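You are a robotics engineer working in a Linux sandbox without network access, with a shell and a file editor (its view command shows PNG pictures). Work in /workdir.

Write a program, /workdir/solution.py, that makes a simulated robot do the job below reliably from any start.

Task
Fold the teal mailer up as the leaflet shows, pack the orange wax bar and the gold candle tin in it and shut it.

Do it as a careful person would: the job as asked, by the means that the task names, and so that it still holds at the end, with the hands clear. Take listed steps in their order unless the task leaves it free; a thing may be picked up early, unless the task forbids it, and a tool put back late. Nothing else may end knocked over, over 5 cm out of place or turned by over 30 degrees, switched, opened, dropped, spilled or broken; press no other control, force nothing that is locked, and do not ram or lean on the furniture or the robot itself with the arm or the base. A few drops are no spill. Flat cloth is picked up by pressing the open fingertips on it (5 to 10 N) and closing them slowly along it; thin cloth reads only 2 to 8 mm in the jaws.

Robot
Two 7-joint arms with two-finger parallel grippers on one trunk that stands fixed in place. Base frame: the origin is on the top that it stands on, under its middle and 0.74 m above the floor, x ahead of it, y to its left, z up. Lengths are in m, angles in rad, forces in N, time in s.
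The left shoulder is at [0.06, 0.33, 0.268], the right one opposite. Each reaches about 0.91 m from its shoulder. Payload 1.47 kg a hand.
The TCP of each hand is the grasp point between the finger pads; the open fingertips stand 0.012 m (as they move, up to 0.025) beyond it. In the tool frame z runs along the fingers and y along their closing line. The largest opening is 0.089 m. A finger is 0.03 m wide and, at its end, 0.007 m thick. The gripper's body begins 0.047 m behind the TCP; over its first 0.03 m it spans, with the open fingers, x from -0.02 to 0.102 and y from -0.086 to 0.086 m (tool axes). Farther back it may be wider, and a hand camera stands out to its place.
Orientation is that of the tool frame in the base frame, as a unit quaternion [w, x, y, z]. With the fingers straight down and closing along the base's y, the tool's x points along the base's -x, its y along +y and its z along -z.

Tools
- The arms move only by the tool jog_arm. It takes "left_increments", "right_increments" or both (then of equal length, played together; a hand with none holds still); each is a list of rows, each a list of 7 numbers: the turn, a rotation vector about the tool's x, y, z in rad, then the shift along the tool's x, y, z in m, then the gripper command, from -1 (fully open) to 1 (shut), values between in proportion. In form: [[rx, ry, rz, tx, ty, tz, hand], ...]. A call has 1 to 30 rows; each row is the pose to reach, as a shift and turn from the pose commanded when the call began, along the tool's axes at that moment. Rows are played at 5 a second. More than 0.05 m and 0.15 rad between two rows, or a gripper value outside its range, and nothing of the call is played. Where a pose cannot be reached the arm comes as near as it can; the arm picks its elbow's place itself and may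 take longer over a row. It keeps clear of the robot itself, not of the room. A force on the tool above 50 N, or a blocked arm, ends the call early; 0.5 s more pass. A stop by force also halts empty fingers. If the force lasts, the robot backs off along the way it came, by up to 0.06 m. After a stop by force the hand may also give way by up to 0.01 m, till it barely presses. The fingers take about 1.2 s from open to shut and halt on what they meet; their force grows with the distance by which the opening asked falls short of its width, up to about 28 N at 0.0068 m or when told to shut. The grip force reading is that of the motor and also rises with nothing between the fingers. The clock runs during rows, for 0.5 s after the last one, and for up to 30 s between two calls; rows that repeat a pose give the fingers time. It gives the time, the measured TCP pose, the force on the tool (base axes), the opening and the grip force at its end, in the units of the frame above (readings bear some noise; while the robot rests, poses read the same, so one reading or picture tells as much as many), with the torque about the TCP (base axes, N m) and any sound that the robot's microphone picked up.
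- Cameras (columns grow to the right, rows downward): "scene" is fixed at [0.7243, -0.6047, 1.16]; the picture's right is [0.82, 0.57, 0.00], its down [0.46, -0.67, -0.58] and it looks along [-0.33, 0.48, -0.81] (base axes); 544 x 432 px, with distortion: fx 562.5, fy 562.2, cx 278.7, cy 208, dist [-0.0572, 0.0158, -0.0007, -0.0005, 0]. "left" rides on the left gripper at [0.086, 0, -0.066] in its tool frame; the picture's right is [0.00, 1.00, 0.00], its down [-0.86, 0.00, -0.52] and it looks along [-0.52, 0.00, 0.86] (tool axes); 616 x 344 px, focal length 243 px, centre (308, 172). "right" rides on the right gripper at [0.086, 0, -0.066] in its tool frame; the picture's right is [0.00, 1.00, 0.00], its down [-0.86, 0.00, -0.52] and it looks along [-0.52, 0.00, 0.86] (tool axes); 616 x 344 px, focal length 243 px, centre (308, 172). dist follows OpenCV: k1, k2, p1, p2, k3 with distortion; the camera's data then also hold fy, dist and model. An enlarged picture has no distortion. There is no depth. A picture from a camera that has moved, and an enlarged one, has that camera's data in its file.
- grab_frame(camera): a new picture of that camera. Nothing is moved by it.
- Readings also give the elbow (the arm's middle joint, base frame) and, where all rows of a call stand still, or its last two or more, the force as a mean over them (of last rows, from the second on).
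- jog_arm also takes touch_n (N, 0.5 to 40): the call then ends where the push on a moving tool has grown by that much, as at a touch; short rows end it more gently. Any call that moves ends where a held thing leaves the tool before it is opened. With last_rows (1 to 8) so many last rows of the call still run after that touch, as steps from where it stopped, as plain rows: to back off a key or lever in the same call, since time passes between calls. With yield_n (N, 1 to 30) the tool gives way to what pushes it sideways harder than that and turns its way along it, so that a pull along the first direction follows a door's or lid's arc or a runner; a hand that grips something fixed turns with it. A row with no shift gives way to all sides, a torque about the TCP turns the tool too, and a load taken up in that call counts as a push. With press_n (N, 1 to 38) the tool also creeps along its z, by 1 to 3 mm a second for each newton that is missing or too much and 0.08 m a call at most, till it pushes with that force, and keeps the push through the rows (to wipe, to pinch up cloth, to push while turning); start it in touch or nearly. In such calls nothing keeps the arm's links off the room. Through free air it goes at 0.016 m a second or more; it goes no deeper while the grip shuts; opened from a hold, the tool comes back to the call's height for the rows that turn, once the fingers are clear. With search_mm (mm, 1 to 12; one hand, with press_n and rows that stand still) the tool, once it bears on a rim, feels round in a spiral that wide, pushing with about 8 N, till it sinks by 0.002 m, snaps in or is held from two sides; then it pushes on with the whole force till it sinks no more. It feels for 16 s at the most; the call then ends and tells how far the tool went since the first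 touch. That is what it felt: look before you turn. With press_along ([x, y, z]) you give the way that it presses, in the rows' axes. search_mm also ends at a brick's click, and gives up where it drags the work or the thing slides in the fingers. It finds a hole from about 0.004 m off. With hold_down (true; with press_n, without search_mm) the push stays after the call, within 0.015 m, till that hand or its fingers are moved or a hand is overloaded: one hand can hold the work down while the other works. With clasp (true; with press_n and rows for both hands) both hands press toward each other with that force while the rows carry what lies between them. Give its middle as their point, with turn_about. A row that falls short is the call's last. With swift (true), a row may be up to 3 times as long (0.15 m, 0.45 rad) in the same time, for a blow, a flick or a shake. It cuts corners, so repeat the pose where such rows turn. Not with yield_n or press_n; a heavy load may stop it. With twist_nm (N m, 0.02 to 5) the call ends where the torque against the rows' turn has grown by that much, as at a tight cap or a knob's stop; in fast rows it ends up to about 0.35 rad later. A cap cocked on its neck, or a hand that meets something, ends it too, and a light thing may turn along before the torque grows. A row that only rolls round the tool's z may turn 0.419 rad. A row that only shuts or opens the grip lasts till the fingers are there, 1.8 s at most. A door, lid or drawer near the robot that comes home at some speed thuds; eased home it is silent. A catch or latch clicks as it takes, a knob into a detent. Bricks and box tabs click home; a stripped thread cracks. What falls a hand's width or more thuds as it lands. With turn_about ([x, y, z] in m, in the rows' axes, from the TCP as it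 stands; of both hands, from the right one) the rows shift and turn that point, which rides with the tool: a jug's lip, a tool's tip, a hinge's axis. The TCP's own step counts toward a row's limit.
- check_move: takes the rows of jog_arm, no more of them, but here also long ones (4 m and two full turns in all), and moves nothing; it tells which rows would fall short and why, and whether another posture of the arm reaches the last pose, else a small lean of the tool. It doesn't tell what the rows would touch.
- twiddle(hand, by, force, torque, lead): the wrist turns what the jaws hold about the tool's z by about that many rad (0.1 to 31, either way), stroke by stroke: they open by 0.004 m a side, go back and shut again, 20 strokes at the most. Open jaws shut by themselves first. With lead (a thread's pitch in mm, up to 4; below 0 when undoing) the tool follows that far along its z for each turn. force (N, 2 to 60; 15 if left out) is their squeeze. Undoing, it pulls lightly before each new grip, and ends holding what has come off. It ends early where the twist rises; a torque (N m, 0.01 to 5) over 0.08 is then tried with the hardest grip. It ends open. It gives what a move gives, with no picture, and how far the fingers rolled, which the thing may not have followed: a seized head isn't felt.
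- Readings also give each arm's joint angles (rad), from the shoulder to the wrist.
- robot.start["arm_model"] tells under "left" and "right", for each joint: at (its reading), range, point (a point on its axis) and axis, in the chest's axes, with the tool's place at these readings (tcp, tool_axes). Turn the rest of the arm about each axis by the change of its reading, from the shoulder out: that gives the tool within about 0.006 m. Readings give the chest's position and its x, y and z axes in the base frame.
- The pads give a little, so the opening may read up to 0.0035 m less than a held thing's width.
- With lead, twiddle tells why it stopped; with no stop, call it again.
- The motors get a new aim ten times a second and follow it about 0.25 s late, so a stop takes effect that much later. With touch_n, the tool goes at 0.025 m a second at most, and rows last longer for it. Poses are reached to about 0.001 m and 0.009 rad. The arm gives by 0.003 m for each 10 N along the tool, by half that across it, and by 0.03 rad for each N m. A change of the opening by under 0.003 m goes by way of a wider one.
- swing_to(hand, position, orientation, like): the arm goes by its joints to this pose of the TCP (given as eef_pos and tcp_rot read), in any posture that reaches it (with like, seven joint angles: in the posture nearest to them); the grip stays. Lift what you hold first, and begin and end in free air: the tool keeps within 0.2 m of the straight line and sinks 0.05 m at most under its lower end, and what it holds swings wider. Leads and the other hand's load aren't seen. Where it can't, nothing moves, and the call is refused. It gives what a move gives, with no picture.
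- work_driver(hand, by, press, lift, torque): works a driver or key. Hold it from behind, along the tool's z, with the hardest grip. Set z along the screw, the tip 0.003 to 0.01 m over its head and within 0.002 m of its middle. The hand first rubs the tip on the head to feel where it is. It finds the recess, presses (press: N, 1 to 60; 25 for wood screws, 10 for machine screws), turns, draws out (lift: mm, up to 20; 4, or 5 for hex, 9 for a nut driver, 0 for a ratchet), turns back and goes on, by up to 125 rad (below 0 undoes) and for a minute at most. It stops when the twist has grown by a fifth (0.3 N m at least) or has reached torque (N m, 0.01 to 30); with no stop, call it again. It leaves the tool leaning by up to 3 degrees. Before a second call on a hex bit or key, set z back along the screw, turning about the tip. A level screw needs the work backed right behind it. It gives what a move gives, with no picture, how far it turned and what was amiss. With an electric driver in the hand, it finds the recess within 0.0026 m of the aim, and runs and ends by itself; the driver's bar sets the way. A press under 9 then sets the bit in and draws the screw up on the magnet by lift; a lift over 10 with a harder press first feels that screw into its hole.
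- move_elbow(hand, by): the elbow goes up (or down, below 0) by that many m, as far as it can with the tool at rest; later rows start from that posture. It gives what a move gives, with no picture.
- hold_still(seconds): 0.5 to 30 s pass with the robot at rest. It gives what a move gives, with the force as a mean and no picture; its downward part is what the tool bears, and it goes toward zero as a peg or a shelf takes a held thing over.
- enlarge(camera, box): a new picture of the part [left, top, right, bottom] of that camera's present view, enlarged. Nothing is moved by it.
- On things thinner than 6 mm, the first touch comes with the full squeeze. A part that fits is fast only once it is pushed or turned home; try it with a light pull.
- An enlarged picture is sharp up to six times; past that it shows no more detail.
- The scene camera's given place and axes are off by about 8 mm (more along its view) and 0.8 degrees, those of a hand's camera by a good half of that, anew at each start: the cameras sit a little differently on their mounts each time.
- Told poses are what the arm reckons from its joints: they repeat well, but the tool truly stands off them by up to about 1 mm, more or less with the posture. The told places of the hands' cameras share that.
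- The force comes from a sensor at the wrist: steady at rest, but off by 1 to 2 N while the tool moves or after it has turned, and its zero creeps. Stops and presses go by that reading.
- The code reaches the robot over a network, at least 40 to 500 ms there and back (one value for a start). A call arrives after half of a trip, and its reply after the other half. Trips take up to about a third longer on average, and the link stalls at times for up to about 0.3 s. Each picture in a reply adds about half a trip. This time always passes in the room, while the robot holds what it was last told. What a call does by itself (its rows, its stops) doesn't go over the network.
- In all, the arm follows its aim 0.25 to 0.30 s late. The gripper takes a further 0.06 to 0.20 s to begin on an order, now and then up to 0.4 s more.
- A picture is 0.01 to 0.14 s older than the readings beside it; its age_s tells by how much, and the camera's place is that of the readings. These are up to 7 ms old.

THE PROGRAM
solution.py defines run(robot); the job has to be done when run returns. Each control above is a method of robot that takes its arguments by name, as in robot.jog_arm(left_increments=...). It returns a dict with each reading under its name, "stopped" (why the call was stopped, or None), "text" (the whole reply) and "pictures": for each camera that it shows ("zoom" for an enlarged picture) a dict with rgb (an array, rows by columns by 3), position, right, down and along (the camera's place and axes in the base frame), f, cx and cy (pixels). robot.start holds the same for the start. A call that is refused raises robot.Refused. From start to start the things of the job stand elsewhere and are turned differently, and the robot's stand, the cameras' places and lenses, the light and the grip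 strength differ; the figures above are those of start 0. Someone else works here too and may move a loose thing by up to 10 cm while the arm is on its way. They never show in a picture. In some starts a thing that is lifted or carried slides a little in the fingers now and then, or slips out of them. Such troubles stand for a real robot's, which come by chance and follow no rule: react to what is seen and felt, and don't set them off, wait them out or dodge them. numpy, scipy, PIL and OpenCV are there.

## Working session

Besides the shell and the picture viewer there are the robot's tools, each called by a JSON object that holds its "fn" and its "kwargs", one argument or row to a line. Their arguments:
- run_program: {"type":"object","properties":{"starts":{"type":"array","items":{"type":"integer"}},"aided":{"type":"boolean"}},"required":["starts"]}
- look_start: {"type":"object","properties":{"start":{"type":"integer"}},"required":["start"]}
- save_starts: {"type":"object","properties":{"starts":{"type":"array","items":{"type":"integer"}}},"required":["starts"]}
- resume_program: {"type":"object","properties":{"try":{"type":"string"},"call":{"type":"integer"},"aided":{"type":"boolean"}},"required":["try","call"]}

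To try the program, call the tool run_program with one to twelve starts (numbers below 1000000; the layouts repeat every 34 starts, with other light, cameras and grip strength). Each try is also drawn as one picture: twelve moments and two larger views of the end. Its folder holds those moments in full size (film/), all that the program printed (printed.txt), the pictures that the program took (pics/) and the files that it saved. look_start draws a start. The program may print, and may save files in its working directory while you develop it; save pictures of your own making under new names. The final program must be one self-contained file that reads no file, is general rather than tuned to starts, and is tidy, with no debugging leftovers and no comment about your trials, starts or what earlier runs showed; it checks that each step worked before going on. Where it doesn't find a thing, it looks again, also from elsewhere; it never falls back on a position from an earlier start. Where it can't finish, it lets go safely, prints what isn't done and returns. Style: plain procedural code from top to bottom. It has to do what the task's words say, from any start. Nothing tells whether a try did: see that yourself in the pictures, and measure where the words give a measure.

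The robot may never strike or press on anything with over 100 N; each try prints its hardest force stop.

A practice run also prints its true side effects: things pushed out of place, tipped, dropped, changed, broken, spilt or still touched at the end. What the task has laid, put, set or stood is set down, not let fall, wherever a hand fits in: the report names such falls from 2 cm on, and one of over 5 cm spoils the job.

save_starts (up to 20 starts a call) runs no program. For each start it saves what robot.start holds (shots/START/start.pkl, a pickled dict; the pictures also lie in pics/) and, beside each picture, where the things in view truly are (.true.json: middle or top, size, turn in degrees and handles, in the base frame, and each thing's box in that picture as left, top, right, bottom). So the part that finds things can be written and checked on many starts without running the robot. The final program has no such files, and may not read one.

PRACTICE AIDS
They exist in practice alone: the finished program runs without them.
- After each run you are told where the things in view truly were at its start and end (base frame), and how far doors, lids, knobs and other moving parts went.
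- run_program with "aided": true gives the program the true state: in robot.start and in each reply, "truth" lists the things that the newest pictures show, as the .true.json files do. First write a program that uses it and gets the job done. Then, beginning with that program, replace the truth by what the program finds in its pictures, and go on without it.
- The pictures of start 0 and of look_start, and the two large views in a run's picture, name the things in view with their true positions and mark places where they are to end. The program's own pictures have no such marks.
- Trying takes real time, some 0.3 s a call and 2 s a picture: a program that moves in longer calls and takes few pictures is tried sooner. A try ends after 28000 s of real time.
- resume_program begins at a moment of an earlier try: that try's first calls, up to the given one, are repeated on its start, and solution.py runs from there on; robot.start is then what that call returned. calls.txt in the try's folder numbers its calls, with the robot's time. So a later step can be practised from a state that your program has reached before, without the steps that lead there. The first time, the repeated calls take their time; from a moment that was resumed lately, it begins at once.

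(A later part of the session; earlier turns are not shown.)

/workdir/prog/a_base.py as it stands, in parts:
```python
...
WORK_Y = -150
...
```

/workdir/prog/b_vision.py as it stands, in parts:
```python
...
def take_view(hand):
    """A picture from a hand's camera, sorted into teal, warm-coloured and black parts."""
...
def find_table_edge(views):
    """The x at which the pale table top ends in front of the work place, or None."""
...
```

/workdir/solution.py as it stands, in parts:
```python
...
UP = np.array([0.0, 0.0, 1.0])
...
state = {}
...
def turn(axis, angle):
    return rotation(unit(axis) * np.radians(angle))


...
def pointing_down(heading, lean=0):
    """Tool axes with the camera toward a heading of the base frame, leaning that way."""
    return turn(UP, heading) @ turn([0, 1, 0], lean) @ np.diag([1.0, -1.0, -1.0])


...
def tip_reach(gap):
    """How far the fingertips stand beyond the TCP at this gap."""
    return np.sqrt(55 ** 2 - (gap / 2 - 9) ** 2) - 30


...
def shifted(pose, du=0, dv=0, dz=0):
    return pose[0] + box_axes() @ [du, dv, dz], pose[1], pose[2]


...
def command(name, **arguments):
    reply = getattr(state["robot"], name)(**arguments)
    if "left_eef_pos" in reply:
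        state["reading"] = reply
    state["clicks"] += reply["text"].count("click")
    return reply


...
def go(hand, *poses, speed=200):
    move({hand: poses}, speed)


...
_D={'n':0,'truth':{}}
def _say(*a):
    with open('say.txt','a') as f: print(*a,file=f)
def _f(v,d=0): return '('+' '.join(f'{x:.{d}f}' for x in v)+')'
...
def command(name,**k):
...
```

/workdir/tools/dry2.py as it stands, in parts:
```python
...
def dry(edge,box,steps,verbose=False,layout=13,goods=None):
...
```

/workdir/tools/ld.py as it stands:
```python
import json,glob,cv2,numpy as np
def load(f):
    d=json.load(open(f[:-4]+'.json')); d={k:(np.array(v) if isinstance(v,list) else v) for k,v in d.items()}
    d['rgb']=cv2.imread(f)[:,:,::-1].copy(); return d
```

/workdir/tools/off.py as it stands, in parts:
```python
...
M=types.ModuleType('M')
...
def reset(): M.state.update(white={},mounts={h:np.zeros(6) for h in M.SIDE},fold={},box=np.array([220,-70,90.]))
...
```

```bash
cd /workdir && cat > /tmp/edges.py <<'P'
import sys,pickle,json; sys.path.insert(0,'/workdir/tools')
from off import *
out={}
for n in range(34):
    st=pickle.load(open(f'/workdir/shots/{n}/start.pkl','rb')); reset(); V=[]
    for h in ('left','right'):
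        M.command=lambda *a,**k:{'pictures':st['pictures']}; V.append(M.take_view(h))
    T={}
    for f in glob.glob(f'/workdir/shots/{n}/**/*.true.json',recursive=True):
        d=json.load(open(f))
        for t in (d if isinstance(d,list) else d.get('things',d)): T[t['name']]=t
    e=M.find_table_edge(V)
    g=lambda k:[round(T[k]['centre'][0]*1000),round(T[k]['centre'][1]*1000),T[k]['yaw']] if k in T else None
    out[n]=dict(edge=e,box=g('teal mailer'),bar=g('orange wax bar'),tin=g('gold candle tin')); print(n,out[n])
json.dump(out,open('/workdir/tools/layouts.json','w'))
P
python /tmp/edges.py
```

```text
0 {'edge': 399.0, 'box': [240, -115, 91.0], 'bar': None, 'tin': [314, 165, 108.0]}
1 {'edge': 401.0, 'box': [181, -77, 122.0], 'bar': [212, 272, -130.0], 'tin': [284, 117, -51.0]}
2 {'edge': 405.0, 'box': [217, -103, 83.0], 'bar': [299, 221, -103.0], 'tin': None}
3 {'edge': 402.0, 'box': [203, -82, 89.0], 'bar': [259, 335, -96.0], 'tin': [138, 220, 99.0]}
4 {'edge': 406.0, 'box': [262, -79, 94.0], 'bar': [176, 265, -58.0], 'tin': [280, 234, 70.0]}
5 {'edge': 405.0, 'box': [247, -39, 86.0], 'bar': [118, 197, -126.0], 'tin': [239, 288, 115.0]}
6 {'edge': None, 'box': [230, -27, 98.0], 'bar': [55, 193, -69.0], 'tin': None}
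7 {'edge': 353.0, 'box': [202, -67, 68.0], 'bar': [62, 224, -45.0], 'tin': [222, 341, 115.0]}
8 {'edge': 402.0, 'box': [225, -50, 82.0], 'bar': [365, 164, -101.0], 'tin': [230, 331, -83.0]}
9 {'edge': 404.0, 'box': [214, -101, 92.0], 'bar': [116, 170, 42.0], 'tin': [242, 221, 159.0]}
10 {'edge': 398.0, 'box': [263, -40, 102.0], 'bar': [346, 266, 85.0], 'tin': [101, 129, -174.0]}
11 {'edge': None, 'box': [166, -48, 104.0], 'bar': [221, 314, -111.0], 'tin': [5, 158, -2.0]}
12 {'edge': 351.0, 'box': [238, -53, 94.0], 'bar': [292, 266, 115.0], 'tin': [103, 135, 157.0]}
13 {'edge': 303.0, 'box': [182, -130, 60.0], 'bar': [78, 227, -34.0], 'tin': [229, 197, 6.0]}
14 {'edge': 348.0, 'box': [183, -141, 102.0], 'bar': [199, 263, 49.0], 'tin': [305, 139, 160.0]}
15 {'edge': 407.0, 'box': [287, -120, 108.0], 'bar': [76, 148, -159.0], 'tin': [297, 297, 71.0]}
16 {'edge': None, 'box': [179, -60, 65.0], 'bar': [237, 280, -28.0], 'tin': [297, 180, 146.0]}
17 {'edge': 406.0, 'box': [291, -129, 93.0], 'bar': [157, 147, -35.0], 'tin': [177, 261, 143.0]}
18 {'edge': 429.0, 'box': [134, 65, -101.0], 'bar': [194, -212, -125.0], 'tin': [185, -380, -60.0]}
19 {'edge': 306.0, 'box': [120, -143, 86.0], 'bar': [78, 135, -4.0], 'tin': [173, 179, -96.0]}
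20 {'edge': 404.0, 'box': [211, -128, 100.0], 'bar': [185, 208, -46.0], 'tin': [331, 281, 90.0]}
21 {'edge': 353.0, 'box': [205, -96, 82.0], 'bar': [300, 200, -83.0], 'tin': [97, 196, -45.0]}
22 {'edge': 394.0, 'box': [209, -142, 77.0], 'bar': [145, 141, -72.0], 'tin': [324, 323, -133.0]}
23 {'edge': 405.0, 'box': [233, -142, 118.0], 'bar': [233, 194, -3.0], 'tin': [283, 277, 53.0]}
24 {'edge': None, 'box': [213, -22, 66.0], 'bar': [218, 345, 177.0], 'tin': [204, 224, 43.0]}
25 {'edge': 406.0, 'box': [262, -112, 101.0], 'bar': [284, 213, 96.0], 'tin': [365, 219, 85.0]}
26 {'edge': 404.0, 'box': [240, -143, 61.0], 'bar': [299, 142, -161.0], 'tin': [85, 177, -107.0]}
27 {'edge': 402.0, 'box': [219, -96, 100.0], 'bar': [63, 193, 125.0], 'tin': None}
28 {'edge': None, 'box': [162, 3, 55.0], 'bar': [171, 291, -64.0], 'tin': [312, 304, 88.0]}
29 {'edge': 356.0, 'box': [226, -2, 58.0], 'bar': [216, 284, 167.0], 'tin': [279, 361, -87.0]}
30 {'edge': 357.0, 'box': [166, -50, 74.0], 'bar': None, 'tin': [298, 222, 6.0]}
31 {'edge': 404.0, 'box': [233, -36, 73.0], 'bar': [159, 237, 5.0], 'tin': [295, 328, -140.0]}
32 {'edge': 401.0, 'box': [269, -121, 91.0], 'bar': [120, 139, 64.0], 'tin': [326, 192, -53.0]}
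33 {'edge': 352.0, 'box': [192, -83, 90.0], 'bar': [51, 126, 146.0], 'tin': None}
```

```bash
cd /workdir && cat > tools/dryall.py <<'P'
# dryall.py steps [layouts] [WORK_Y]: worst margins per program line over all layouts
import sys,json,collections; sys.path.insert(0,'/workdir/tools')
import dry2; from dry2 import *
L={int(k):v for k,v in json.load(open('/workdir/tools/layouts.json')).items()}
for n,e in {6:400,11:300,16:350,24:350,28:350}.items(): L[n]['edge']=e
a=sys.argv[1:]; N=[int(x) for x in a[1].split(',')] if len(a)>1 and a[1]!='-' else [13,19,11,14,29,33,1,23,26,5]
if len(a)>2: M.WORK_Y=float(a[2])
agg=collections.defaultdict(dict); cur=[0]
def pr(*x):
    if isinstance(x[-1],dict):
        for k,v in x[-1].items(): d=agg[x[1]+x[2],k]; d[cur[0]]=min(d.get(cur[0],99),v)
dry2.print=pr
for n in N:
    l=L[n]; e=round(l['edge']/50)*50; cur[0]=f'{n}/{e//10}'
    dry(e,l['box'],[int(c) for c in a[0]],layout=n,goods={'wax bar':l['bar'] or [200,250,0],'candle tin':l['tin'] or [250,300,0]})
for k,v in agg.items(): print(*k,' '.join(f'{n}:{m}' for n,m in v.items()))
P
for y in -150 -120; do echo Y $y; python tools/dryall.py 0123467 - $y; done
```

```text
Y -150
raise_front_wall:182 r.own 13/30:2
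hold_front:41 r.J4 13/30:-2
hold_front:43 r.J4 13/30:-11
hold_front:44 r.J4 13/30:-11
slide_to:71 r.J4 13/30:-7 19/30:11 11/30:10
hold_front:41 l.J7 13/30:13
hold_front:43 l.J7 13/30:0 14/35:14
hold_front:44 l.J7 13/30:0 14/35:14
slide_to:71 l.J7 13/30:2
raise_back_wall:212 both 13/30:-15 19/30:-15 11/30:-15 14/35:4 29/35:4 33/35:4
raise_back_wall:220 l.wall 13/30:-21
raise_back_wall:220 l.J6 13/30:-15
raise_back_wall:221 l.J6 13/30:-39 26/40:11
raise_back_wall:225 r.J4 13/30:5 19/30:8 11/30:8 14/35:2 29/35:0 33/35:2 1/40:2 23/40:3 26/40:1 5/40:2
raise_back_wall:226 r.J4 13/30:9 29/35:9 33/35:14 26/40:14
overfold:111 r.J4 13/30:14
raise_back_wall:228 r.J4 13/30:10 29/35:12
raise_back_wall:229 l.wall 13/30:-63 26/40:-7
raise_back_wall:229 l.J6 13/30:-9
raise_back_wall:229 r.J4 13/30:12 14/35:14 29/35:12 33/35:14
hold_front:41 l.wall 13/30:-32
hold_front:43 l.wall 13/30:0
let_go:58 l.wall 13/30:-27
fold_ears:275 l.wall 13/30:-85 19/30:-89 14/35:-85 29/35:-68
fold_ears:276 l.wall 13/30:-36 19/30:-38 14/35:-45 29/35:-33
fold_wings_and_flap:55 r.J4 13/30:14 19/30:14 11/30:13
shut_lid:81 l.mast 13/30:-12 14/35:-34 29/35:-7 26/40:-12
shut_lid:84 l.mast 13/30:-12 14/35:-34 29/35:-7 26/40:0
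shut_lid:85 l.mast 13/30:-15 14/35:-26 29/35:3 26/40:6
raise_front_wall:172 l.J7 19/30:2 11/30:-44 14/35:-29 1/40:-51 23/40:-52
raise_front_wall:176 l.J7 19/30:-29 11/30:-63 14/35:-52 33/35:4 1/40:-61 23/40:-66
raise_front_wall:182 l.J7 19/30:-12 11/30:-48 14/35:-40 33/35:14 1/40:-53 23/40:-58
slide_to:71 l.J6 19/30:0 11/30:6 14/35:7 29/35:8 33/35:9
fold_wings_and_flap:58 l.wall 19/30:-4 11/30:-35 1/40:0
fold_wings_and_flap:60 l.wall 19/30:-4
fold_wings_and_flap:63 l.wall 19/30:-35 11/30:-3
shut_lid:80 l.wall 19/30:-35 11/30:-12
shut_lid:80 l.J7 19/30:-10
shut_lid:81 l.wall 19/30:-12
shut_lid:81 l.J7 19/30:-2
shut_lid:85 l.wall 19/30:-110 11/30:-26
slide_to:71 l.wall 11/30:-31
fold_wing:33 l.wall 11/30:-79 1/40:-27
fold_wing:34 l.wall 11/30:-67 1/40:-14
fold_wing:36 l.wall 11/30:-50
hold_flap:12 l.wall 11/30:-76 1/40:-36
hold_flap:14 l.wall 11/30:-53 1/40:-20
hold_flap:15 l.wall 11/30:-41 1/40:-8
survey:120swing l.wall 29/35:-15 33/35:-48
raise_front_wall:172 both 1/40:-20 23/40:-11
raise_front_wall:176 both 1/40:-13 23/40:-4
raise_back_wall:214 r.J4 1/40:10 23/40:10 26/40:9 5/40:10
raise_back_wall:217 r.J4 1/40:12 23/40:12 26/40:12 5/40:12
raise_back_wall:225 r.J6 1/40:-31 23/40:-32 26/40:-22 5/40:-27
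raise_back_wall:226 r.J6 1/40:-30 23/40:-30 26/40:-21 5/40:-26
raise_back_wall:228 r.J6 26/40:-38
roll_side_wall:327 l.mast 26/40:-53
roll_side_wall:330 l.mast 26/40:-49
roll_side_wall:335 l.mast 26/40:-50
roll_side_wall:336 l.mast 26/40:-54
roll_side_wall:337 l.mast 26/40:-50
roll_side_wall:339 l.mast 26/40:-41
hold_front:41 l.mast 26/40:-20
hold_front:43 l.mast 26/40:-21
hold_front:44 l.mast 26/40:-20
slide_to:71 l.mast 26/40:-20
fold_wings_and_flap:45 l.mast 26/40:-9
Y -120
raise_front_wall:182 r.own 13/30:6
hold_front:41 r.J4 13/30:3
hold_front:43 r.J4 13/30:-2
hold_front:44 r.J4 13/30:-2
slide_to:71 r.J4 13/30:1
hold_front:43 l.mast 13/30:9 14/35:-27 26/40:-36
hold_front:44 l.mast 13/30:11 14/35:-27 26/40:-32
slide_to:71 l.mast 13/30:2 14/35:-27 26/40:-32
raise_back_wall:212 both 13/30:-9 19/30:0 11/30:0
raise_back_wall:213 l.mast 13/30:4
raise_back_wall:220 l.wall 13/30:-11 26/40:-17
raise_back_wall:220 l.J6 13/30:-21
raise_back_wall:221 l.wall 13/30:0 26/40:-4
raise_back_wall:221 l.J6 13/30:-61
raise_back_wall:225 r.mast 13/30:4 19/30:4 11/30:4
raise_back_wall:226 r.mast 13/30:5 19/30:5 11/30:5
raise_back_wall:228 r.mast 13/30:5 19/30:5 11/30:5
raise_back_wall:229 l.wall 13/30:-40 26/40:-35
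raise_back_wall:229 l.J6 13/30:-8
raise_back_wall:229 r.mast 13/30:0 19/30:0 11/30:0
let_go:58 l.wall 13/30:-20
slide_to:71 l.wall 13/30:-100 11/30:-32
fold_wing:33 l.wall 13/30:-118 19/30:-12 11/30:-80 1/40:-22
fold_wing:34 l.wall 13/30:-118 11/30:-68 1/40:-8
fold_wing:36 l.wall 13/30:-116 11/30:-52
hold_flap:12 l.wall 13/30:-140 11/30:-78 1/40:-29
hold_flap:14 l.wall 13/30:-84 11/30:-54 1/40:-15
hold_flap:15 l.wall 13/30:-71 11/30:-42 1/40:-3
fold_wings_and_flap:55 r.J4 13/30:13 19/30:13 11/30:13
fold_wings_and_flap:58 l.wall 13/30:-67 11/30:-35
fold_wings_and_flap:63 l.wall 13/30:-34 11/30:-4
shut_lid:80 l.wall 13/30:-34 11/30:-13
shut_lid:80 l.J7 13/30:-8
shut_lid:81 l.wall 13/30:-12
shut_lid:81 l.J7 13/30:0
shut_lid:85 l.wall 13/30:-106 11/30:-28
raise_front_wall:172 l.J7 19/30:5 11/30:-49 14/35:-30 1/40:-56 23/40:-54
raise_front_wall:176 l.J7 19/30:-41 11/30:-78 14/35:-61 33/35:-7 1/40:-71 23/40:-74
raise_front_wall:182 l.J7 19/30:-15 11/30:-54 14/35:-44 33/35:8 1/40:-59 23/40:-63
slide_to:71 l.J6 19/30:0 11/30:13 14/35:4 29/35:4 33/35:6
raise_front_wall:182 l.wall 11/30:-13
fold_ears:276 l.mast 14/35:0
fold_ears:278 l.mast 14/35:3
roll_side_wall:327 l.mast 14/35:-45 26/40:-67
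roll_side_wall:330 l.mast 14/35:-46 26/40:-52
roll_side_wall:335 l.mast 14/35:-45 26/40:-58
roll_side_wall:336 l.mast 14/35:-32 26/40:-67
roll_side_wall:337 l.mast 14/35:-11 26/40:-57
roll_side_wall:339 l.mast 14/35:-6 26/40:-54
hold_front:41 l.mast 14/35:0 26/40:-36
fold_wings_and_flap:45 l.mast 14/35:-5 26/40:-23
shut_lid:81 l.mast 14/35:-33 26/40:-38
shut_lid:84 l.mast 14/35:-33 26/40:-15
shut_lid:85 l.mast 14/35:-24 26/40:-11
survey:120swing l.wall 29/35:-15 33/35:-48
fold_ears:275 l.wall 29/35:-33
fold_ears:276 l.wall 29/35:-8
raise_front_wall:172 both 1/40:-47 23/40:-37
raise_front_wall:176 both 1/40:-40 23/40:-31
raise_front_wall:178 both 1/40:-28 23/40:0
raise_back_wall:225 r.J6 26/40:-9
raise_back_wall:226 r.J6 26/40:-7
raise_back_wall:228 r.J6 26/40:-22
let_go:58 l.mast 26/40:-1
fold_ears:272 l.mast 26/40:-6
fold_ears:274 l.mast 26/40:-4
fold_wing:33 l.mast 26/40:-4
fold_wing:34 l.mast 26/40:4
fold_wing:36 l.mast 26/40:6
hold_flap:12 l.mast 26/40:13
fold_wings_and_flap:58 l.mast 26/40:-3
```

```bash
cd /workdir && cat runs/042*/say.txt | cut -c1-220 | head -70; python - <<'P'
import json
for l in open('/workdir/runs/042_start13/log.jsonl'):
    d=json.loads(l)
    if d['name']=='jog_arm' and d['n']<45: print(d['n'],d['r']['left_eef_pos'],d['r']['left_force'],d['r']['time_s'])
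P
```

```text
== 0 survey call 0 edge None 
1 4s swing swing_to right | M(182 -130 2 60 0) bar(78 227 9 -34 0) tin(229 197 10 6 0) 
2 5s swing R |  
3 9s swing swing_to left |  
4 10s swing L Fl(7 0 -1) |  
5 11s survey L Fl(7 0 -1) R |  
8 14s survey L R |  
10   fit 0.87 (182.0 -129.5 59.9) d(-3 -2 -1) err(0.0 0.5 -0.1) 
== 1 raise_front_wall call 10 edge 302.0 M(182 -130 2 60 0) bar(78 227 9 -34 0) tin(229 197 10 6 0)
11 18s drag_to_edge R |  
12 21s drag_to_edge L |  
14   fit 0.54 (182.8 -130.0 60.1) d(1 -0 0) err(0.8 0.0 0.1) 
14   fit 0.54 (182.8 -130.0 60.1) d(1 -0 0) err(0.8 0.0 0.1) 
15 25s drag_to_edge L | M(212 -144 2 60 0) 
16 26s drag_to_edge L |  
18   fit 0.59 (212.4 -144.7 60.1) d(-22 3 -0) err(0.4 -0.7 0.1) 
18   fit 0.59 (211.7 -144.3 60.3) d(-3 -2 0) err(-0.3 -0.3 0.3) 
19 28s drag_to_edge L Fl(3 -6 -1) |  
21   fit 0.60 (212.3 -143.5 60.3) d(1 1 0) err(0.3 0.5 0.3) 
21   fit 0.59 (212.3 -143.5 60.3) d(-2 1 0) err(0.3 0.5 0.3) 
22 32s drag_to_edge L | M(226 -148 2 60 0) 
23 33s drag_to_edge L |  
25   fit 0.57 (225.8 -148.6 60.6) d(-18 1 0) err(-0.2 -0.6 0.6) 
25   fit 0.57 (225.7 -148.4 60.7) d(-0 1 0) err(-0.3 -0.4 0.7) 
26 34s drag_to_edge L |  
28   fit 0.56 (225.9 -148.2 60.7) d(0 0 0) err(-0.1 -0.2 0.7) 
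28   fit 0.56 (225.9 -148.2 60.7) d(-2 0 0) err(-0.1 -0.2 0.7) 
29 37s drag_to_edge L | M(233 -150 2 61 0) 
30 38s drag_to_edge L |  
32   fit 0.57 (233.2 -150.0 60.9) d(-9 -0 0) err(0.2 0.0 -0.1) 
32   fit 0.57 (233.2 -150.0 60.9) d(-2 2 0) err(0.2 -0.0 -0.1) 
33 40s drag_to_edge L |  
35   fit 0.57 (233.2 -149.9 60.9) d(0 0 0) err(0.2 0.1 -0.1) 
35   fit 0.56 (233.2 -150.0 60.9) d(0 2 0) err(0.2 0.0 -0.1) 
36 43s drag_to_edge L | M(238 -151 2 61 0) 
37 44s drag_to_edge L |  
39   fit 0.58 (237.8 -150.8 61.2) d(-5 -1 0) err(-0.2 0.2 0.2) 
39   fit 0.59 (237.8 -150.7 61.2) d(-2 -1 0) err(-0.2 0.3 0.2) 
40 47s raise_front_ L R |  
42   fit 0.72 (236.6 -152.7 61.2) d(-1 -2 0) err(-1.4 -1.7 0.2) 
43 50s raise_front_ L e(-1 -1 5) q(0.8 0.4 0.4 2.4 -0.4 0.1 2.3) Fl(5 -1 11) |  
44 50s press_down L e(-3 -2 9) q(0.8 0.4 0.4 2.4 -0.4 0.1 2.3) Fl(5 -1 17) |  
45 52s raise_front_ Fl(5 -1 17) R |  
46 58s raise_front_ Fl(5 -1 18) R e(-1 -2 2) | F=133 
47 59s overfold Fl(5 -1 18) R e(-0 -4 5) Fr(-3 -6 13) | F=136 fe-=-2 fe+=-2 
48 60s overfold Fl(5 -1 18) R e(-0 -7 10) Fr(-8 -9 27) | F=140 fe-=-10 fe+=-10 
49 67s overfold hold_still  | F=144 fe-=-20 fe+=-20 
50 70s raise_front_ Fl(5 -1 18) R | F=84 fe-=-6 fe+=-6 
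51 73s raise_front_ L R |  
53   fit 0.81 (238.1 -150.5 61.2) d(1 2 -0) err(0.1 0.5 0.2) front=77
   check front 85 (0 -523 -870)
== 2 raise_back_wall call 53 edge 302.0 F=84 fe-=-6 fe+=-6 M(238 -151 2 61 0) bar(78 227 9 -34 0) tin(229 197 10 6 0)
54 76s approach R q(0.8 -1.2 -0.8 3.2 -0.7 0.9 2.8) |  
56   fit 0.74 (237.3 -150.3 60.9) d(-1 0 -0) err(-0.7 0.7 -0.1) 
57 77s hold_front R e(1 -2 35) q(1.0 -1.3 -1.1 3.2 -1.1 1.0 3.0) |  !!["row 2 (row 2: the arm would meet the robot's body; short by 0.009 m and 0.0 rad)"]
58 79s hold_front R e(-0 -2 34) g3.2 q(1.0 -1.3 -1.1 3.2 -1.1 1.0 3.0) | M(233 -150 2 61 0) !!["row 1 (row 1: the arm would meet the robot's body; short by 0.034 m and 0.0 rad)"]
59 81s slide_to L R g3.2 q(1.3 -1.2 -1.3 2.9 -1.1 1.0 2.6) | F=87 M(239 -151 2 90 0) 
61   fit 0.86 (238.4 -149.7 90.0) d(-2 0 -0) err(-0.6 1.3 -0.0) front=86
62 83s let_go R q(1.3 -1.2 -1.3 2.9 -1.1 1.0 2.6) | F=84 
63 84s let_go R |  
64 86s approach L q(0.3 0.4 0.8 2.1 -0.4 0.9 2.9) |  
66   fit 0.71 (238.8 -150.7 90.2) d(0 -1 0) err(-0.2 0.3 0.2) front=83
67 88s hold_front L q(0.4 0.5 0.7 2.1 -0.4 0.7 3.0) |  
68 89s hold_front L g2.7 q(0.4 0.5 0.7 2.1 -0.4 0.7 3.0) | F=90 
69 91s slide_to L g2.7 R | M(284 -151 2 90 0) 
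71   fit 0.77 (284.3 -149.6 90.3) d(0 0 0) err(0.3 0.4 0.3) 
72 93s raise_back_w R e(-100 -214 7) q(1.1 -1.4 -0.4 3.0 -0.4 1.5 2.9) |  !!["row 6 (row 6: the arm would meet the robot's body; short by 0.016 m and 0.052 rad)"]
73 96s raise_back_w L e(-1 -5 7) g3.2 Fl(0 -10 9) | F=77 B=-20 lid=-9 w-=-8 M(287 -150 9 90 26) 
74 97s raise_back_w Fl(0 -10 9) R e(-99 -132 43) q(1.1 -1.4 -0.4 3.0 -0.4 1.5 2.9) |  !!["row 1 (row 1: the arm would meet the robot's body; short by 0.016 m and 0.122 rad)"]
75 98s raise_back_w L e(-1 -2 3) g2.7 Fl(1 -8 4) | F=84 
2 [0.4117, 0.2116, 0.2991] [-0.1, -0.2, 0.1] 4.7
4 [0.3449, 0.1398, 0.2803] [7.4, 0.2, -1.2] 10.1
5 [0.3449, 0.1398, 0.2803] [7.1, 0.1, -1.2] 10.9
8 [0.2601, 0.1003, 0.2393] [4.9, 0.4, -0.9] 14.5
11 [0.2605, 0.0998, 0.2396] [5.0, 0.2, -0.9] 18.4
12 [0.1511, -0.1229, 0.0763] [6.0, 0.4, -1.2] 20.7
15 [0.2406, -0.1521, 0.0285] [4.9, 1.1, 2.4] 25.2
16 [0.2394, -0.1522, 0.0775] [5.9, 0.2, -0.8] 26.2
19 [0.1775, -0.1476, 0.0761] [6.7, 0.1, -1.0] 28.0
22 [0.2312, -0.157, 0.0288] [5.3, 0.7, 1.8] 31.7
23 [0.2299, -0.1569, 0.0774] [6.1, 0.6, -1.3] 32.7
26 [0.2042, -0.1551, 0.0761] [6.1, 0.5, -1.4] 34.3
29 [0.2323, -0.1582, 0.0284] [5.4, 0.3, 1.5] 37.4
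30 [0.2316, -0.1577, 0.0765] [5.7, 0.2, -1.1] 38.4
33 [0.2173, -0.1582, 0.0762] [5.9, 0.5, -1.1] 40.0
36 [0.233, -0.1585, 0.0288] [4.4, 0.1, 1.9] 42.9
37 [0.2322, -0.1573, 0.0772] [5.9, 0.6, -1.0] 43.9
40 [0.2054, -0.1306, 0.0708] [5.2, 0.0, -0.9] 47.4
43 [0.2043, -0.1341, 0.0285] [3.4, 3.4, 10.8] 49.6
44 [0.2042, -0.1341, 0.0283] [3.1, 3.8, 16.6] 50.4
```

```bash
cd /workdir && grep -h -i -B4 "ratio" runs/*/say.txt | cut -c1-200 | head -60
```

```text
4 11.0  l e(0.9 0.2 0.2) r e(0.0 0.3 -0.1) Fl(0.1 1.0 -1.1) Fr(3.9 -1.1 -0.3) |  M247,-39,2 86  
5 12.5  l e(0.6 -0.3 0.9) r e(0.2 0.4 0.9) Fl(1.0 0.8 2.4) Fr(3.6 0.7 4.6) |  M247,-39,2 86  
6 15.0  l e(0.3 -0.3 1.1) r e(-0.3 0.7 0.8) Fl(0.6 -0.4 1.6) Fr(3.7 1.3 4.5) |  M272,-45,2 88  
7 15.9  l e(0.6 0.4 -0.2) r e(-0.6 0.5 -0.6) Fl(-0.5 0.6 -1.0) Fr(3.8 -1.4 -0.5) |  M272,-45,2 88  
drag ratio 0.568437402920162
8 16.8  l e(-0.5 -0.1 0.3) r e(-0.0 -0.6 -0.1) Fl(-0.1 0.5 -0.9) Fr(4.0 -1.5 -0.7) |  M272,-45,2 88  
9 18.6  l e(0.5 -0.4 4.1) r e(-0.3 -0.2 3.8) Fl(4.5 2.7 10.7) Fr(0.4 5.5 16.7) |  M272,-45,2 88  
10 20.4  l e(21.0 25.4 4.8) r e(22.2 31.4 4.6) Fl(-0.2 0.6 1.1) Fr(3.2 -1.5 2.1) |  M290,-56,2 89 stopped in row 6 (left hand): the force on the tool passed its limit at 50 N (the readings are from af
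11 21.6  l e(0.1 0.3 -1.0) r e(0.1 0.6 -0.6) Fl(-0.2 1.0 -1.2) Fr(4.0 -1.4 -0.6) |  M290,-57,2 89  
drag ratio 0.35833342750273944
12 22.5  l e(0.2 0.4 -0.5) r e(-0.3 0.8 -0.6) Fl(0.2 0.6 -1.1) Fr(4.2 -1.3 -0.5) |  M290,-57,2 89  
13 24.2  l e(-0.1 -0.0 2.3) r e(-0.2 0.4 2.1) Fl(2.3 3.2 7.6) Fr(2.7 2.9 9.4) |  M290,-57,2 89  
14 25.3  l e(63.5 55.1 2.7) r e(64.4 55.6 2.6) Fl(1.8 1.4 2.5) Fr(3.4 -2.0 0.6) | lt=1 M307,-74,2 91 stopped in row 2 (left hand): the force on the tool passed its limit at 50 N (the readings are from
15 26.6  l e(-0.0 -0.0 0.3) r e(-0.4 0.8 -0.6) Fl(-0.2 0.8 -0.9) Fr(4.1 -1.5 -0.6) | lt=1 M308,-74,2 91  
drag ratio 0.25443529143236576
16 27.7  l e(0.2 -0.5 -0.2) r e(0.2 1.1 -0.3) Fl(0.0 0.7 -1.2) Fr(3.9 -1.3 -1.0) | lt=1 M308,-74,2 91  
17 29.2  l e(-0.2 -0.5 2.5) r e(0.1 0.3 2.4) Fl(2.1 2.6 6.6) Fr(2.7 1.6 7.5) | lt=1 M308,-74,2 91  
18 31.2  l e(0.7 -0.1 2.7) r e(0.6 0.4 2.4) Fl(0.4 1.0 0.9) Fr(3.9 -1.3 2.1) | lt=1 rt=1 M351,-125,2 90 stopped in row 5 (left hand): the force on the tool passed its limit at 50 N (the readings are f
19 32.1  l e(0.2 0.7 -1.0) r e(0.8 0.3 -0.7) Fl(0.1 1.4 -1.2) Fr(4.1 -1.1 -1.0) | lt=1 rt=1 M351,-125,2 90  
drag ratio 0.7590105216028656
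--
4 12.0  l e(0.0 0.7 -0.4) Fl(0.1 0.4 -0.4) Fr(3.8 -1.4 -0.5) |  M247,-39,2 86  
5 13.3  l e(0.0 -0.3 1.5) Fl(1.4 1.5 5.8) Fr(3.8 -1.4 -0.7) |  M247,-39,2 86  
6 18.1  l e(0.5 -0.7 1.6) Fl(0.9 2.4 5.2) Fr(4.2 -1.2 -0.8) |  M335,-92,2 85  
7 19.0  l e(0.5 -0.1 -0.2) Fl(-0.1 0.6 -0.7) Fr(4.1 -1.4 -1.0) |  M335,-92,2 85  
drag ratio 0.5206573582553156
8 20.2  l e(0.3 0.1 0.3) Fl(0.1 0.3 -0.3) Fr(4.2 -1.2 -0.9) |  M335,-92,2 85  
9 21.5  l e(-0.0 0.1 2.0) Fl(0.7 1.1 2.9) Fr(4.3 -1.0 -0.9) |  M336,-92,2 85  
10 23.0  l e(-0.0 0.2 1.7) Fl(0.6 2.6 4.5) Fr(4.1 -1.1 -0.7) |  M355,-101,2 85  
11 23.9  l e(1.0 0.6 -0.9) Fl(-0.4 0.6 -0.7) Fr(4.1 -1.0 -0.8) |  M355,-101,2 85  
drag ratio 0.6019495201930056
```

```bash
cd /workdir && cat > tools/mkx <<'P'
#!/bin/bash
# mkx file [run stage]: dev build whose stage list is patched by an experiment file
cd /workdir; f=$1; shift
tools/mk 9 "$@"; cat $f >> solution.py; python -m py_compile solution.py
P
chmod +x tools/mkx; cat > src/x1.py <<'P'
def tb():
    command('grab_frame',camera='right'); m=_D['truth']['teal mailer']; return np.array([m['centre'][0]*1000,m['centre'][1]*1000,m['yaw']])
def exp():
    go("right", (np.array([state["edge"] + 60, -340, 230]), pointing_down(-45), 80))
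    sg=1
    V=pointing_down(30)
    for name,axes,gap,part,depth,speed in (('vert',V,0,(0,0,0),1.5,50),('vert fast',V,0,(0,0,0),1.5,150),('vert deep',V,0,(0,0,0),3,50),
        ('open',V,60,(0,0,0),1.5,50),('edge10',V@turn([1,0,0],10),0,None,1.5,50),('edge30',V@turn([1,0,0],30),0,None,1.5,50),('corner',pointing_down(30,8),0,(15,0,0),1.5,50),('vert slow',V,0,(0,0,0),1.5,15)):
        b=tb(); stroke=np.array([50*sg,0]); sg=1 if b[0]<215 else -1; stroke=np.array([50*sg,0])
        if part is None: part=(0,-7*np.sign(axes[2,1]),0)
        s=np.r_[b[:2]-stroke/2,3-depth]-axes@(np.array(part)+UP*tip_reach(gap))
        go('left',(s+25*UP,axes,gap)); f0=np.array(state['reading']['left_force'])
        go('left',(s,axes,gap),speed=40); f1=np.array(state['reading']['left_force'])
        go('left',(s+np.r_[stroke,0],axes,gap),speed=speed); f2=np.array(state['reading']['left_force'])
        go('left',shifted(state['left'],dz=25))
        _say('RATIO',name,sg,'%.2f'%((tb()-b)[0]/stroke[0]),_f(f1-f0,1),_f(f2-f0,1))
STEPS=STEPS[:1]+(('x',exp),); _LAST=2
P
tools/mkx src/x1.py
```

```text
(no output)
```

{"fn": "run_program", "kwargs": {
  "starts": [13,3,37],
  "aided": true
}}

```text
start 13: the program ran to its end; ended at 66 s after 59 calls; force stops 0; side effects: none; picture: runs/043_start13/film.png
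truly, at the start (base frame, m): teal mailer middle [0.182, -0.13, 0.002], turned 60.0 degrees; orange wax bar middle [0.078, 0.227, 0.009], turned -34.0 degrees; teal mailer inside top [0.179, -0.128, 0.003], turned 60.0 degrees; gold candle tin middle [0.229, 0.197, 0.01], turned 6.0 degrees; teal mailer right front ear middle [0.317, -0.07, 0.002], turned to -0.0 degrees (shut 90.0, open 0.0); teal mailer front wall middle [0.258, -0.174, 0.002], turned to 0.0 degrees (shut 90.0, open 0.0); teal mailer right inner wall middle [0.282, 0.042, 0.002], turned to 0.0 degrees (shut 90.0, open 0.0); teal mailer right outer wall middle [0.247, -0.018, 0.002], turned to -0.0 degrees (shut 90.0, open 0.0); teal mailer right wall top middle [0.265, 0.013, 0.002], turned to 0.0 degrees (shut 90.0, open 0.0); teal mailer left front ear middle [0.197, -0.277, 0.002], turned to -0.0 degrees (shut 90.0, open 0.0); teal mailer left outer wall middle [0.117, -0.243, 0.002], turned to 0.0 degrees (shut 90.0, open 0.0); teal mailer right back ear middle [0.167, 0.017, 0.002], turned to 0.0 degrees (shut 90.0, open 0.0); teal mailer back wall middle [0.106, -0.086, 0.002], turned to -0.0 degrees (shut 90.0, open 0.0); teal mailer left wall top middle [0.1, -0.273, 0.002], turned to 0.0 degrees (shut 90.0, open 0.0)
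truly, at the end (base frame, m): teal mailer middle [0.204, -0.144, 0.002], turned 61.0 degrees; orange wax bar middle [0.078, 0.227, 0.009], turned -34.0 degrees; teal mailer inside top [0.2, -0.142, 0.003], turned 61.0 degrees; gold candle tin middle [0.229, 0.197, 0.01], turned 6.0 degrees; teal mailer back wall middle [0.127, -0.101, 0.002], turned to 0.0 degrees (shut 90.0, open 0.0); teal mailer front wall middle [0.281, -0.187, 0.002], turned to 0.1 degrees (shut 90.0, open 0.0); teal mailer left outer wall middle [0.141, -0.258, 0.002], turned to 0.0 degrees (shut 90.0, open 0.0); teal mailer right outer wall middle [0.267, -0.03, 0.002], turned to 0.0 degrees (shut 90.0, open 0.0); teal mailer left back ear middle [0.07, -0.207, 0.002], turned to 0.1 degrees (shut 90.0, open 0.0); teal mailer right back ear middle [0.186, 0.003, 0.002], turned to 0.0 degrees (shut 90.0, open 0.0); teal mailer left front ear middle [0.222, -0.291, 0.002], turned to 0.0 degrees (shut 90.0, open 0.0); teal mailer right front ear middle [0.338, -0.081, 0.002], turned to 0.0 degrees (shut 90.0, open 0.0); teal mailer left wall top middle [0.124, -0.288, 0.002], turned to 0.0 degrees (shut 90.0, open 0.0); teal mailer right wall top middle [0.284, 0.0, 0.002], turned to 0.0 degrees (shut 90.0, open 0.0); teal mailer lid middle [0.051, -0.06, 0.002], turned to 0.0 degrees (shut 90.0, open 0.0); teal mailer left inner wall middle [0.107, -0.318, 0.002], turned to 0.0 degrees (shut 90.0, open 0.0)
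truly, parts that move: teal mailer right front ear turns from 90 (shut) to 0 (open) degrees: -0 at the start, -0 to -0 on the way, 0 at the end; teal mailer front wall turns from 90 (shut) to 0 (open) degrees: 0 at the start, 0 to 0.1 on the way, 0.1 at the end; teal mailer right inner wall turns from 90 (shut) to 0 (open) degrees: 0 at the start, 0 to 0 on the way, -0 at the end; teal mailer right outer wall turns from 90 (shut) to 0 (open) degrees: -0 at the start, -0 to -0 on the way, 0 at the end; teal mailer right wall top turns from 90 (shut) to 0 (open) degrees: 0 at the start, 0 to 0 on the way, 0 at the end; teal mailer left front ear turns from 90 (shut) to 0 (open) degrees: -0 at the start, -0 to -0 on the way, 0 at the end; teal mailer left outer wall turns from 90 (shut) to 0 (open) degrees: 0 at the start, 0 to 0.1 on the way, 0 at the end; teal mailer right back ear turns from 90 (shut) to 0 (open) degrees: 0 at the start, 0 to 0 on the way, 0 at the end

start 3: the program ran to its end; ended at 81 s after 59 calls; force stops 0; side effects: none; picture: runs/043_start3/film.png
truly, at the start (base frame, m): teal mailer middle [0.203, -0.082, 0.002], turned 89.0 degrees; orange wax bar middle [0.259, 0.335, 0.009], turned -96.0 degrees; teal mailer inside top [0.199, -0.082, 0.003], turned 89.0 degrees; gold candle tin middle [0.138, 0.22, 0.01], turned 99.0 degrees; teal mailer front wall middle [0.291, -0.084, 0.002], turned to 0.0 degrees (shut 90.0, open 0.0); teal mailer left front ear middle [0.288, -0.204, 0.002], turned to -0.0 degrees (shut 90.0, open 0.0); teal mailer right front ear middle [0.292, 0.036, 0.002], turned to -0.0 degrees (shut 90.0, open 0.0); teal mailer right inner wall middle [0.207, 0.117, 0.002], turned to 0.0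 degrees (shut 90.0, open 0.0); teal mailer left outer wall middle [0.201, -0.212, 0.002], turned to 0.0 degrees (shut 90.0, open 0.0); teal mailer right outer wall middle [0.206, 0.048, 0.002], turned to -0.0 degrees (shut 90.0, open 0.0); teal mailer left wall top middle [0.2, -0.247, 0.002], turned to 0.0 degrees (shut 90.0, open 0.0); teal mailer right wall top middle [0.206, 0.082, 0.002], turned to 0.0 degrees (shut 90.0, open 0.0); teal mailer left inner wall middle [0.2, -0.282, 0.002], turned to 0.0 degrees (shut 90.0, open 0.0)
truly, at the end (base frame, m): teal mailer middle [0.219, -0.103, 0.002], turned 89.0 degrees; orange wax bar middle [0.259, 0.335, 0.009], turned -96.0 degrees; teal mailer inside top [0.215, -0.103, 0.003], turned 89.0 degrees; gold candle tin middle [0.138, 0.22, 0.01], turned 99.0 degrees; teal mailer front wall middle [0.307, -0.105, 0.002], turned to 0.1 degrees (shut 90.0, open 0.0); teal mailer back wall middle [0.131, -0.102, 0.002], turned to 0.0 degrees (shut 90.0, open 0.0); teal mailer right outer wall middle [0.222, 0.027, 0.002], turned to 0.0 degrees (shut 90.0, open 0.0); teal mailer left outer wall middle [0.217, -0.233, 0.002], turned to 0.0 degrees (shut 90.0, open 0.0); teal mailer right front ear middle [0.308, 0.015, 0.002], turned to 0.0 degrees (shut 90.0, open 0.0); teal mailer left front ear middle [0.304, -0.225, 0.002], turned to 0.0 degrees (shut 90.0, open 0.0); teal mailer right back ear middle [0.135, 0.018, 0.002], turned to 0.0 degrees (shut 90.0, open 0.0); teal mailer left back ear middle [0.13, -0.222, 0.002], turned to 0.2 degrees (shut 90.0, open 0.0); teal mailer right wall top middle [0.223, 0.061, 0.002], turned to 0.0 degrees (shut 90.0, open 0.0); teal mailer left wall top middle [0.216, -0.268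, 0.002], turned to 0.0 degrees (shut 90.0, open 0.0); teal mailer lid middle [0.045, -0.1, 0.002], turned to -0.0 degrees (shut 90.0, open 0.0); teal mailer right inner wall middle [0.223, 0.096, 0.002], turned to -0.0 degrees (shut 90.0, open 0.0)
truly, parts that move: teal mailer front wall turns from 90 (shut) to 0 (open) degrees: 0 at the start, 0 to 0.1 on the way, 0.1 at the end; teal mailer left front ear turns from 90 (shut) to 0 (open) degrees: -0 at the start, -0 to -0 on the way, 0 at the end; teal mailer right front ear turns from 90 (shut) to 0 (open) degrees: -0 at the start, -0 to -0 on the way, 0 at the end; teal mailer right inner wall turns from 90 (shut) to 0 (open) degrees: 0 at the start, 0 to 0 on the way, -0 at the end; teal mailer left outer wall turns from 90 (shut) to 0 (open) degrees: 0 at the start, 0 to 0 on the way, 0 at the end; teal mailer right outer wall turns from 90 (shut) to 0 (open) degrees: -0 at the start, -0 to -0 on the way, 0 at the end; teal mailer left wall top turns from 90 (shut) to 0 (open) degrees: 0 at the start, 0 to 0 on the way, 0 at the end; teal mailer right wall top turns from 90 (shut) to 0 (open) degrees: 0 at the start, 0 to 0 on the way, 0 at the end

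start 37: the program ran to its end; ended at 72 s after 59 calls; force stops 0; side effects: none; picture: runs/043_start37/film.png
truly, at the start (base frame, m): teal mailer middle [0.203, -0.082, 0.002], turned 89.0 degrees; orange wax bar middle [0.259, 0.335, 0.009], turned -96.0 degrees; teal mailer inside top [0.199, -0.082, 0.003], turned 89.0 degrees; gold candle tin middle [0.138, 0.22, 0.01], turned 99.0 degrees; teal mailer front wall middle [0.291, -0.084, 0.002], turned to 0.0 degrees (shut 90.0, open 0.0); teal mailer right front ear middle [0.292, 0.036, 0.002], turned to -0.0 degrees (shut 90.0, open 0.0); teal mailer left front ear middle [0.288, -0.204, 0.002], turned to -0.0 degrees (shut 90.0, open 0.0); teal mailer right outer wall middle [0.206, 0.048, 0.002], turned to -0.0 degrees (shut 90.0, open 0.0); teal mailer right wall top middle [0.206, 0.082, 0.002], turned to 0.0 degrees (shut 90.0, open 0.0); teal mailer left outer wall middle [0.201, -0.212, 0.002], turned to 0.0 degrees (shut 90.0, open 0.0); teal mailer right inner wall middle [0.207, 0.117, 0.002], turned to 0.0 degrees (shut 90.0, open 0.0); teal mailer left wall top middle [0.2, -0.247, 0.002], turned to 0.0 degrees (shut 90.0, open 0.0); teal mailer back wall middle [0.115, -0.081, 0.002], turned to -0.0 degrees (shut 90.0, open 0.0); teal mailer right back ear middle [0.119, 0.039, 0.002], turned to 0.0 degrees (shut 90.0, open 0.0); teal mailer left inner wall middle [0.2, -0.281, 0.002], turned to 0.0 degrees (shut 90.0, open 0.0); teal mailer left back ear middle [0.115, -0.201, 0.002], turned to 0.0 degrees (shut 90.0, open 0.0)
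truly, at the end (base frame, m): teal mailer middle [0.228, -0.103, 0.002], turned 88.0 degrees; orange wax bar middle [0.259, 0.335, 0.009], turned -96.0 degrees; teal mailer inside top [0.224, -0.103, 0.003], turned 88.0 degrees; gold candle tin middle [0.138, 0.22, 0.01], turned 99.0 degrees; teal mailer front wall middle [0.316, -0.106, 0.002], turned to 0.1 degrees (shut 90.0, open 0.0); teal mailer back wall middle [0.14, -0.101, 0.002], turned to -0.0 degrees (shut 90.0, open 0.0); teal mailer right outer wall middle [0.232, 0.027, 0.002], turned to 0.0 degrees (shut 90.0, open 0.0); teal mailer left outer wall middle [0.225, -0.233, 0.002], turned to 0.0 degrees (shut 90.0, open 0.0); teal mailer right front ear middle [0.318, 0.014, 0.002], turned to 0.0 degrees (shut 90.0, open 0.0); teal mailer right back ear middle [0.145, 0.019, 0.002], turned to 0.0 degrees (shut 90.0, open 0.0); teal mailer left front ear middle [0.312, -0.225, 0.002], turned to 0.0 degrees (shut 90.0, open 0.0); teal mailer left back ear middle [0.138, -0.221, 0.002], turned to 0.0 degrees (shut 90.0, open 0.0); teal mailer right wall top middle [0.232, 0.062, 0.002], turned to 0.0 degrees (shut 90.0, open 0.0); teal mailer left wall top middle [0.224, -0.268, 0.002], turned to 0.0 degrees (shut 90.0, open 0.0); teal mailer lid middle [0.054, -0.099, 0.002], turned to -0.0 degrees (shut 90.0, open 0.0); teal mailer right inner wall middle [0.233, 0.096, 0.002], turned to -0.0 degrees (shut 90.0, open 0.0)
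truly, parts that move: teal mailer front wall turns from 90 (shut) to 0 (open) degrees: 0 at the start, 0 to 0.1 on the way, 0.1 at the end; teal mailer right front ear turns from 90 (shut) to 0 (open) degrees: -0 at the start, -0 to -0 on the way, 0 at the end; teal mailer left front ear turns from 90 (shut) to 0 (open) degrees: -0 at the start, -0 to -0 on the way, 0 at the end; teal mailer right outer wall turns from 90 (shut) to 0 (open) degrees: -0 at the start, -0 to -0 on the way, 0 at the end; teal mailer right wall top turns from 90 (shut) to 0 (open) degrees: 0 at the start, 0 to 0 on the way, 0 at the end; teal mailer left outer wall turns from 90 (shut) to 0 (open) degrees: 0 at the start, 0 to 0.1 on the way, 0 at the end; teal mailer right inner wall turns from 90 (shut) to 0 (open) degrees: 0 at the start, 0 to 0 on the way, -0 at the end; teal mailer left wall top turns from 90 (shut) to 0 (open) degrees: 0 at the start, 0 to 0 on the way, 0 at the end
```

```bash
cd /workdir; grep -h "RATIO\|FAILED\|== 1" runs/04[3-5]*/say.txt | cut -c1-160
```

```text
== 1 exp call 10 edge 303.0 M(182 -130 2 60 0) bar(78 227 9 -34 0) tin(229 197 10 6 0)
RATIO vert 1 0.26 (-0.3 0.8 2.5) (-0.8 0.6 3.6)
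RATIO vert fast 1 0.22 (-0.1 1.3 3.1) (-1.5 0.9 3.1)
RATIO vert deep 1 0.46 (-1.3 1.8 6.7) (-3.2 1.2 9.2)
RATIO open -1 0.26 (-0.2 0.1 2.6) (1.0 1.5 4.2)
RATIO edge10 -1 0.20 (0.4 1.1 1.9) (1.4 -0.3 1.5)
RATIO edge30 1 0.02 (-0.4 0.2 -0.7) (-0.4 0.2 0.1)
RATIO corner 1 0.32 (0.3 0.5 2.7) (-1.7 1.1 3.9)
RATIO vert slow -1 0.38 (-0.4 -0.6 2.0) (1.2 0.7 4.2)
== 1 exp call 10 edge 403.0 M(203 -82 2 89 0) bar(259 335 9 -96 0) tin(138 220 10 99 0)
RATIO vert 1 0.32 (0.0 1.0 4.2) (-2.1 0.5 5.9)
RATIO vert fast -1 0.24 (-0.6 1.3 5.1) (2.6 0.6 5.3)
RATIO vert deep 1 0.46 (-0.1 2.2 7.6) (-3.2 1.1 8.9)
RATIO open -1 0.48 (0.0 -0.1 3.8) (3.1 1.5 7.1)
RATIO edge10 1 0.34 (-1.3 0.0 1.4) (-1.1 0.3 2.0)
RATIO edge30 -1 0.08 (-0.7 -0.4 0.9) (-0.6 -0.8 0.7)
RATIO corner -1 0.38 (1.2 0.3 4.2) (2.1 0.0 5.1)
RATIO vert slow 1 0.38 (1.3 0.2 2.6) (-0.7 1.1 3.8)
== 1 exp call 10 edge 403.0 M(203 -82 2 89 0) bar(259 335 9 -96 0) tin(138 220 10 99 0)
RATIO vert 1 0.32 (-0.5 1.0 4.1) (-1.8 1.4 4.3)
RATIO vert fast -1 0.28 (0.1 0.4 3.2) (2.5 0.4 4.7)
RATIO vert deep 1 0.40 (-0.8 2.0 7.7) (-3.6 0.6 7.6)
RATIO open -1 0.42 (-0.2 0.3 3.3) (2.5 -0.3 5.5)
RATIO edge10 1 0.42 (-0.1 1.2 3.2) (-1.1 0.1 2.9)
RATIO edge30 -1 0.04 (-0.1 -0.1 0.2) (-0.1 -0.4 0.3)
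RATIO corner -1 0.30 (-1.1 1.2 3.7) (0.9 -0.5 1.3)
RATIO vert slow 1 0.40 (-0.1 0.8 3.0) (-2.2 0.2 3.4)
```

```bash
cd /workdir && grep -h -o '"stopped": "[^"]*"' runs/*/log.jsonl | sed 's/[0-9.]\+/N/g' | sort | uniq -c | sort -rn | cut -c1-330 | head; grep -h -o '"[a-z]* hand out of[^"]*": "[^"]*"' runs/*/log.jsonl | sed 's/[0-9.]\+/N/g' | sort | uniq -c | sort -rn | cut -c1-300| head; python - <<'P'
import json
for l in open('/workdir/runs/042_start13/log.jsonl'):
    d=json.loads(l)
    if d['n']==57: print(d['r']['text']); print(list(d['r']))
P
```

```text
      6 "stopped": "stopped in row N (left hand): the held thing left the tool; the commanded pose is now the measured one"
      6 "stopped": "stopped in row N (left hand): the force on the tool passed its limit at N N (the readings are from after the stop); the commanded pose is now the measured one"
      2 "stopped": "stopped in row N (right hand): the force on the tool changed by as much as was asked; the commanded pose now lies on the row's line, as far along as the tool got"
      2 "stopped": "stopped (left hand): the arm was blocked; the commanded pose is now the measured one"
      1 "stopped": "stopped in row N (right hand): the held thing left the tool; the commanded pose is now the measured one"
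      1 "stopped": "stopped in row N (right hand): the force on the tool passed its limit at N N (the readings are from after the stop); the commanded pose is now the measured one"
     12 "right hand out of reach, approached as far as the arm can": "row N (row N: the arm would meet the robot's body; short by N m and N rad)"
      3 "right hand out of reach, approached as far as the arm can": "row N (row N: joint N, N at its end (N is at the shoulder); short by N m and N rad)"
time_s: 77.3
left_eef_pos: [0.3844, -0.0315, 0.1746]
left_tcp_rot: [-0.007, 0.932, 0.35, -0.098]
left_force: [6.1, 0.4, -1.3]
left_torque: [-0.06, 0.91, -0.05]
left_finger_gap: 0.0796
left_gripper_force: 0.1
left_joint angles: [0.106, 0.229, 0.705, 1.974, 0.03, 1.084, 1.51]
left_elbow: [0.161, 0.2852, 0.5442]
right_eef_pos: [0.2618, -0.2274, 0.0857]
right_tcp_rot: [0.112, -0.501, 0.856, 0.066]
right_force: [0.2, 0.2, 0.1]
right_torque: [-0.05, 0.02, 0.01]
right_finger_gap: 0.04
right_gripper_force: 0.0
right_joint angles: [0.96, -1.3, -1.14, 3.157, -1.117, 1.033, 3.046]
right_elbow: [-0.059, -0.584, 0.3679]
right hand out of reach, approached as far as the arm can: row 2 (row 2: the arm would meet the robot's body; short by 0.009 m and 0.0 rad)
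right joints allow a turn about the tool's z of: [0.0, -6.283]
chest position: [-0.0001, 0.0, 0.2681]
chest axes: [[1.0, 0.0, 0.0], [0.0, 1.0, 0.0], [0.0, 0.0, 1.0]]
['stopped', 'text', 'time_s', 'left_eef_pos', 'left_tcp_rot', 'left_force', 'left_torque', 'left_finger_gap', 'left_gripper_force', 'left_joint angles', 'left_elbow', 'right_eef_pos', 'right_tcp_rot', 'right_force', 'right_torque', 'right_finger_gap', 'right_gripper_force', 'right_joint angles', 'right_elbow', 'right hand out of reach, approached as far as the arm can', "right joints allow a turn about the tool's z of", 'chest position', 'chest axes', 'truth']
```

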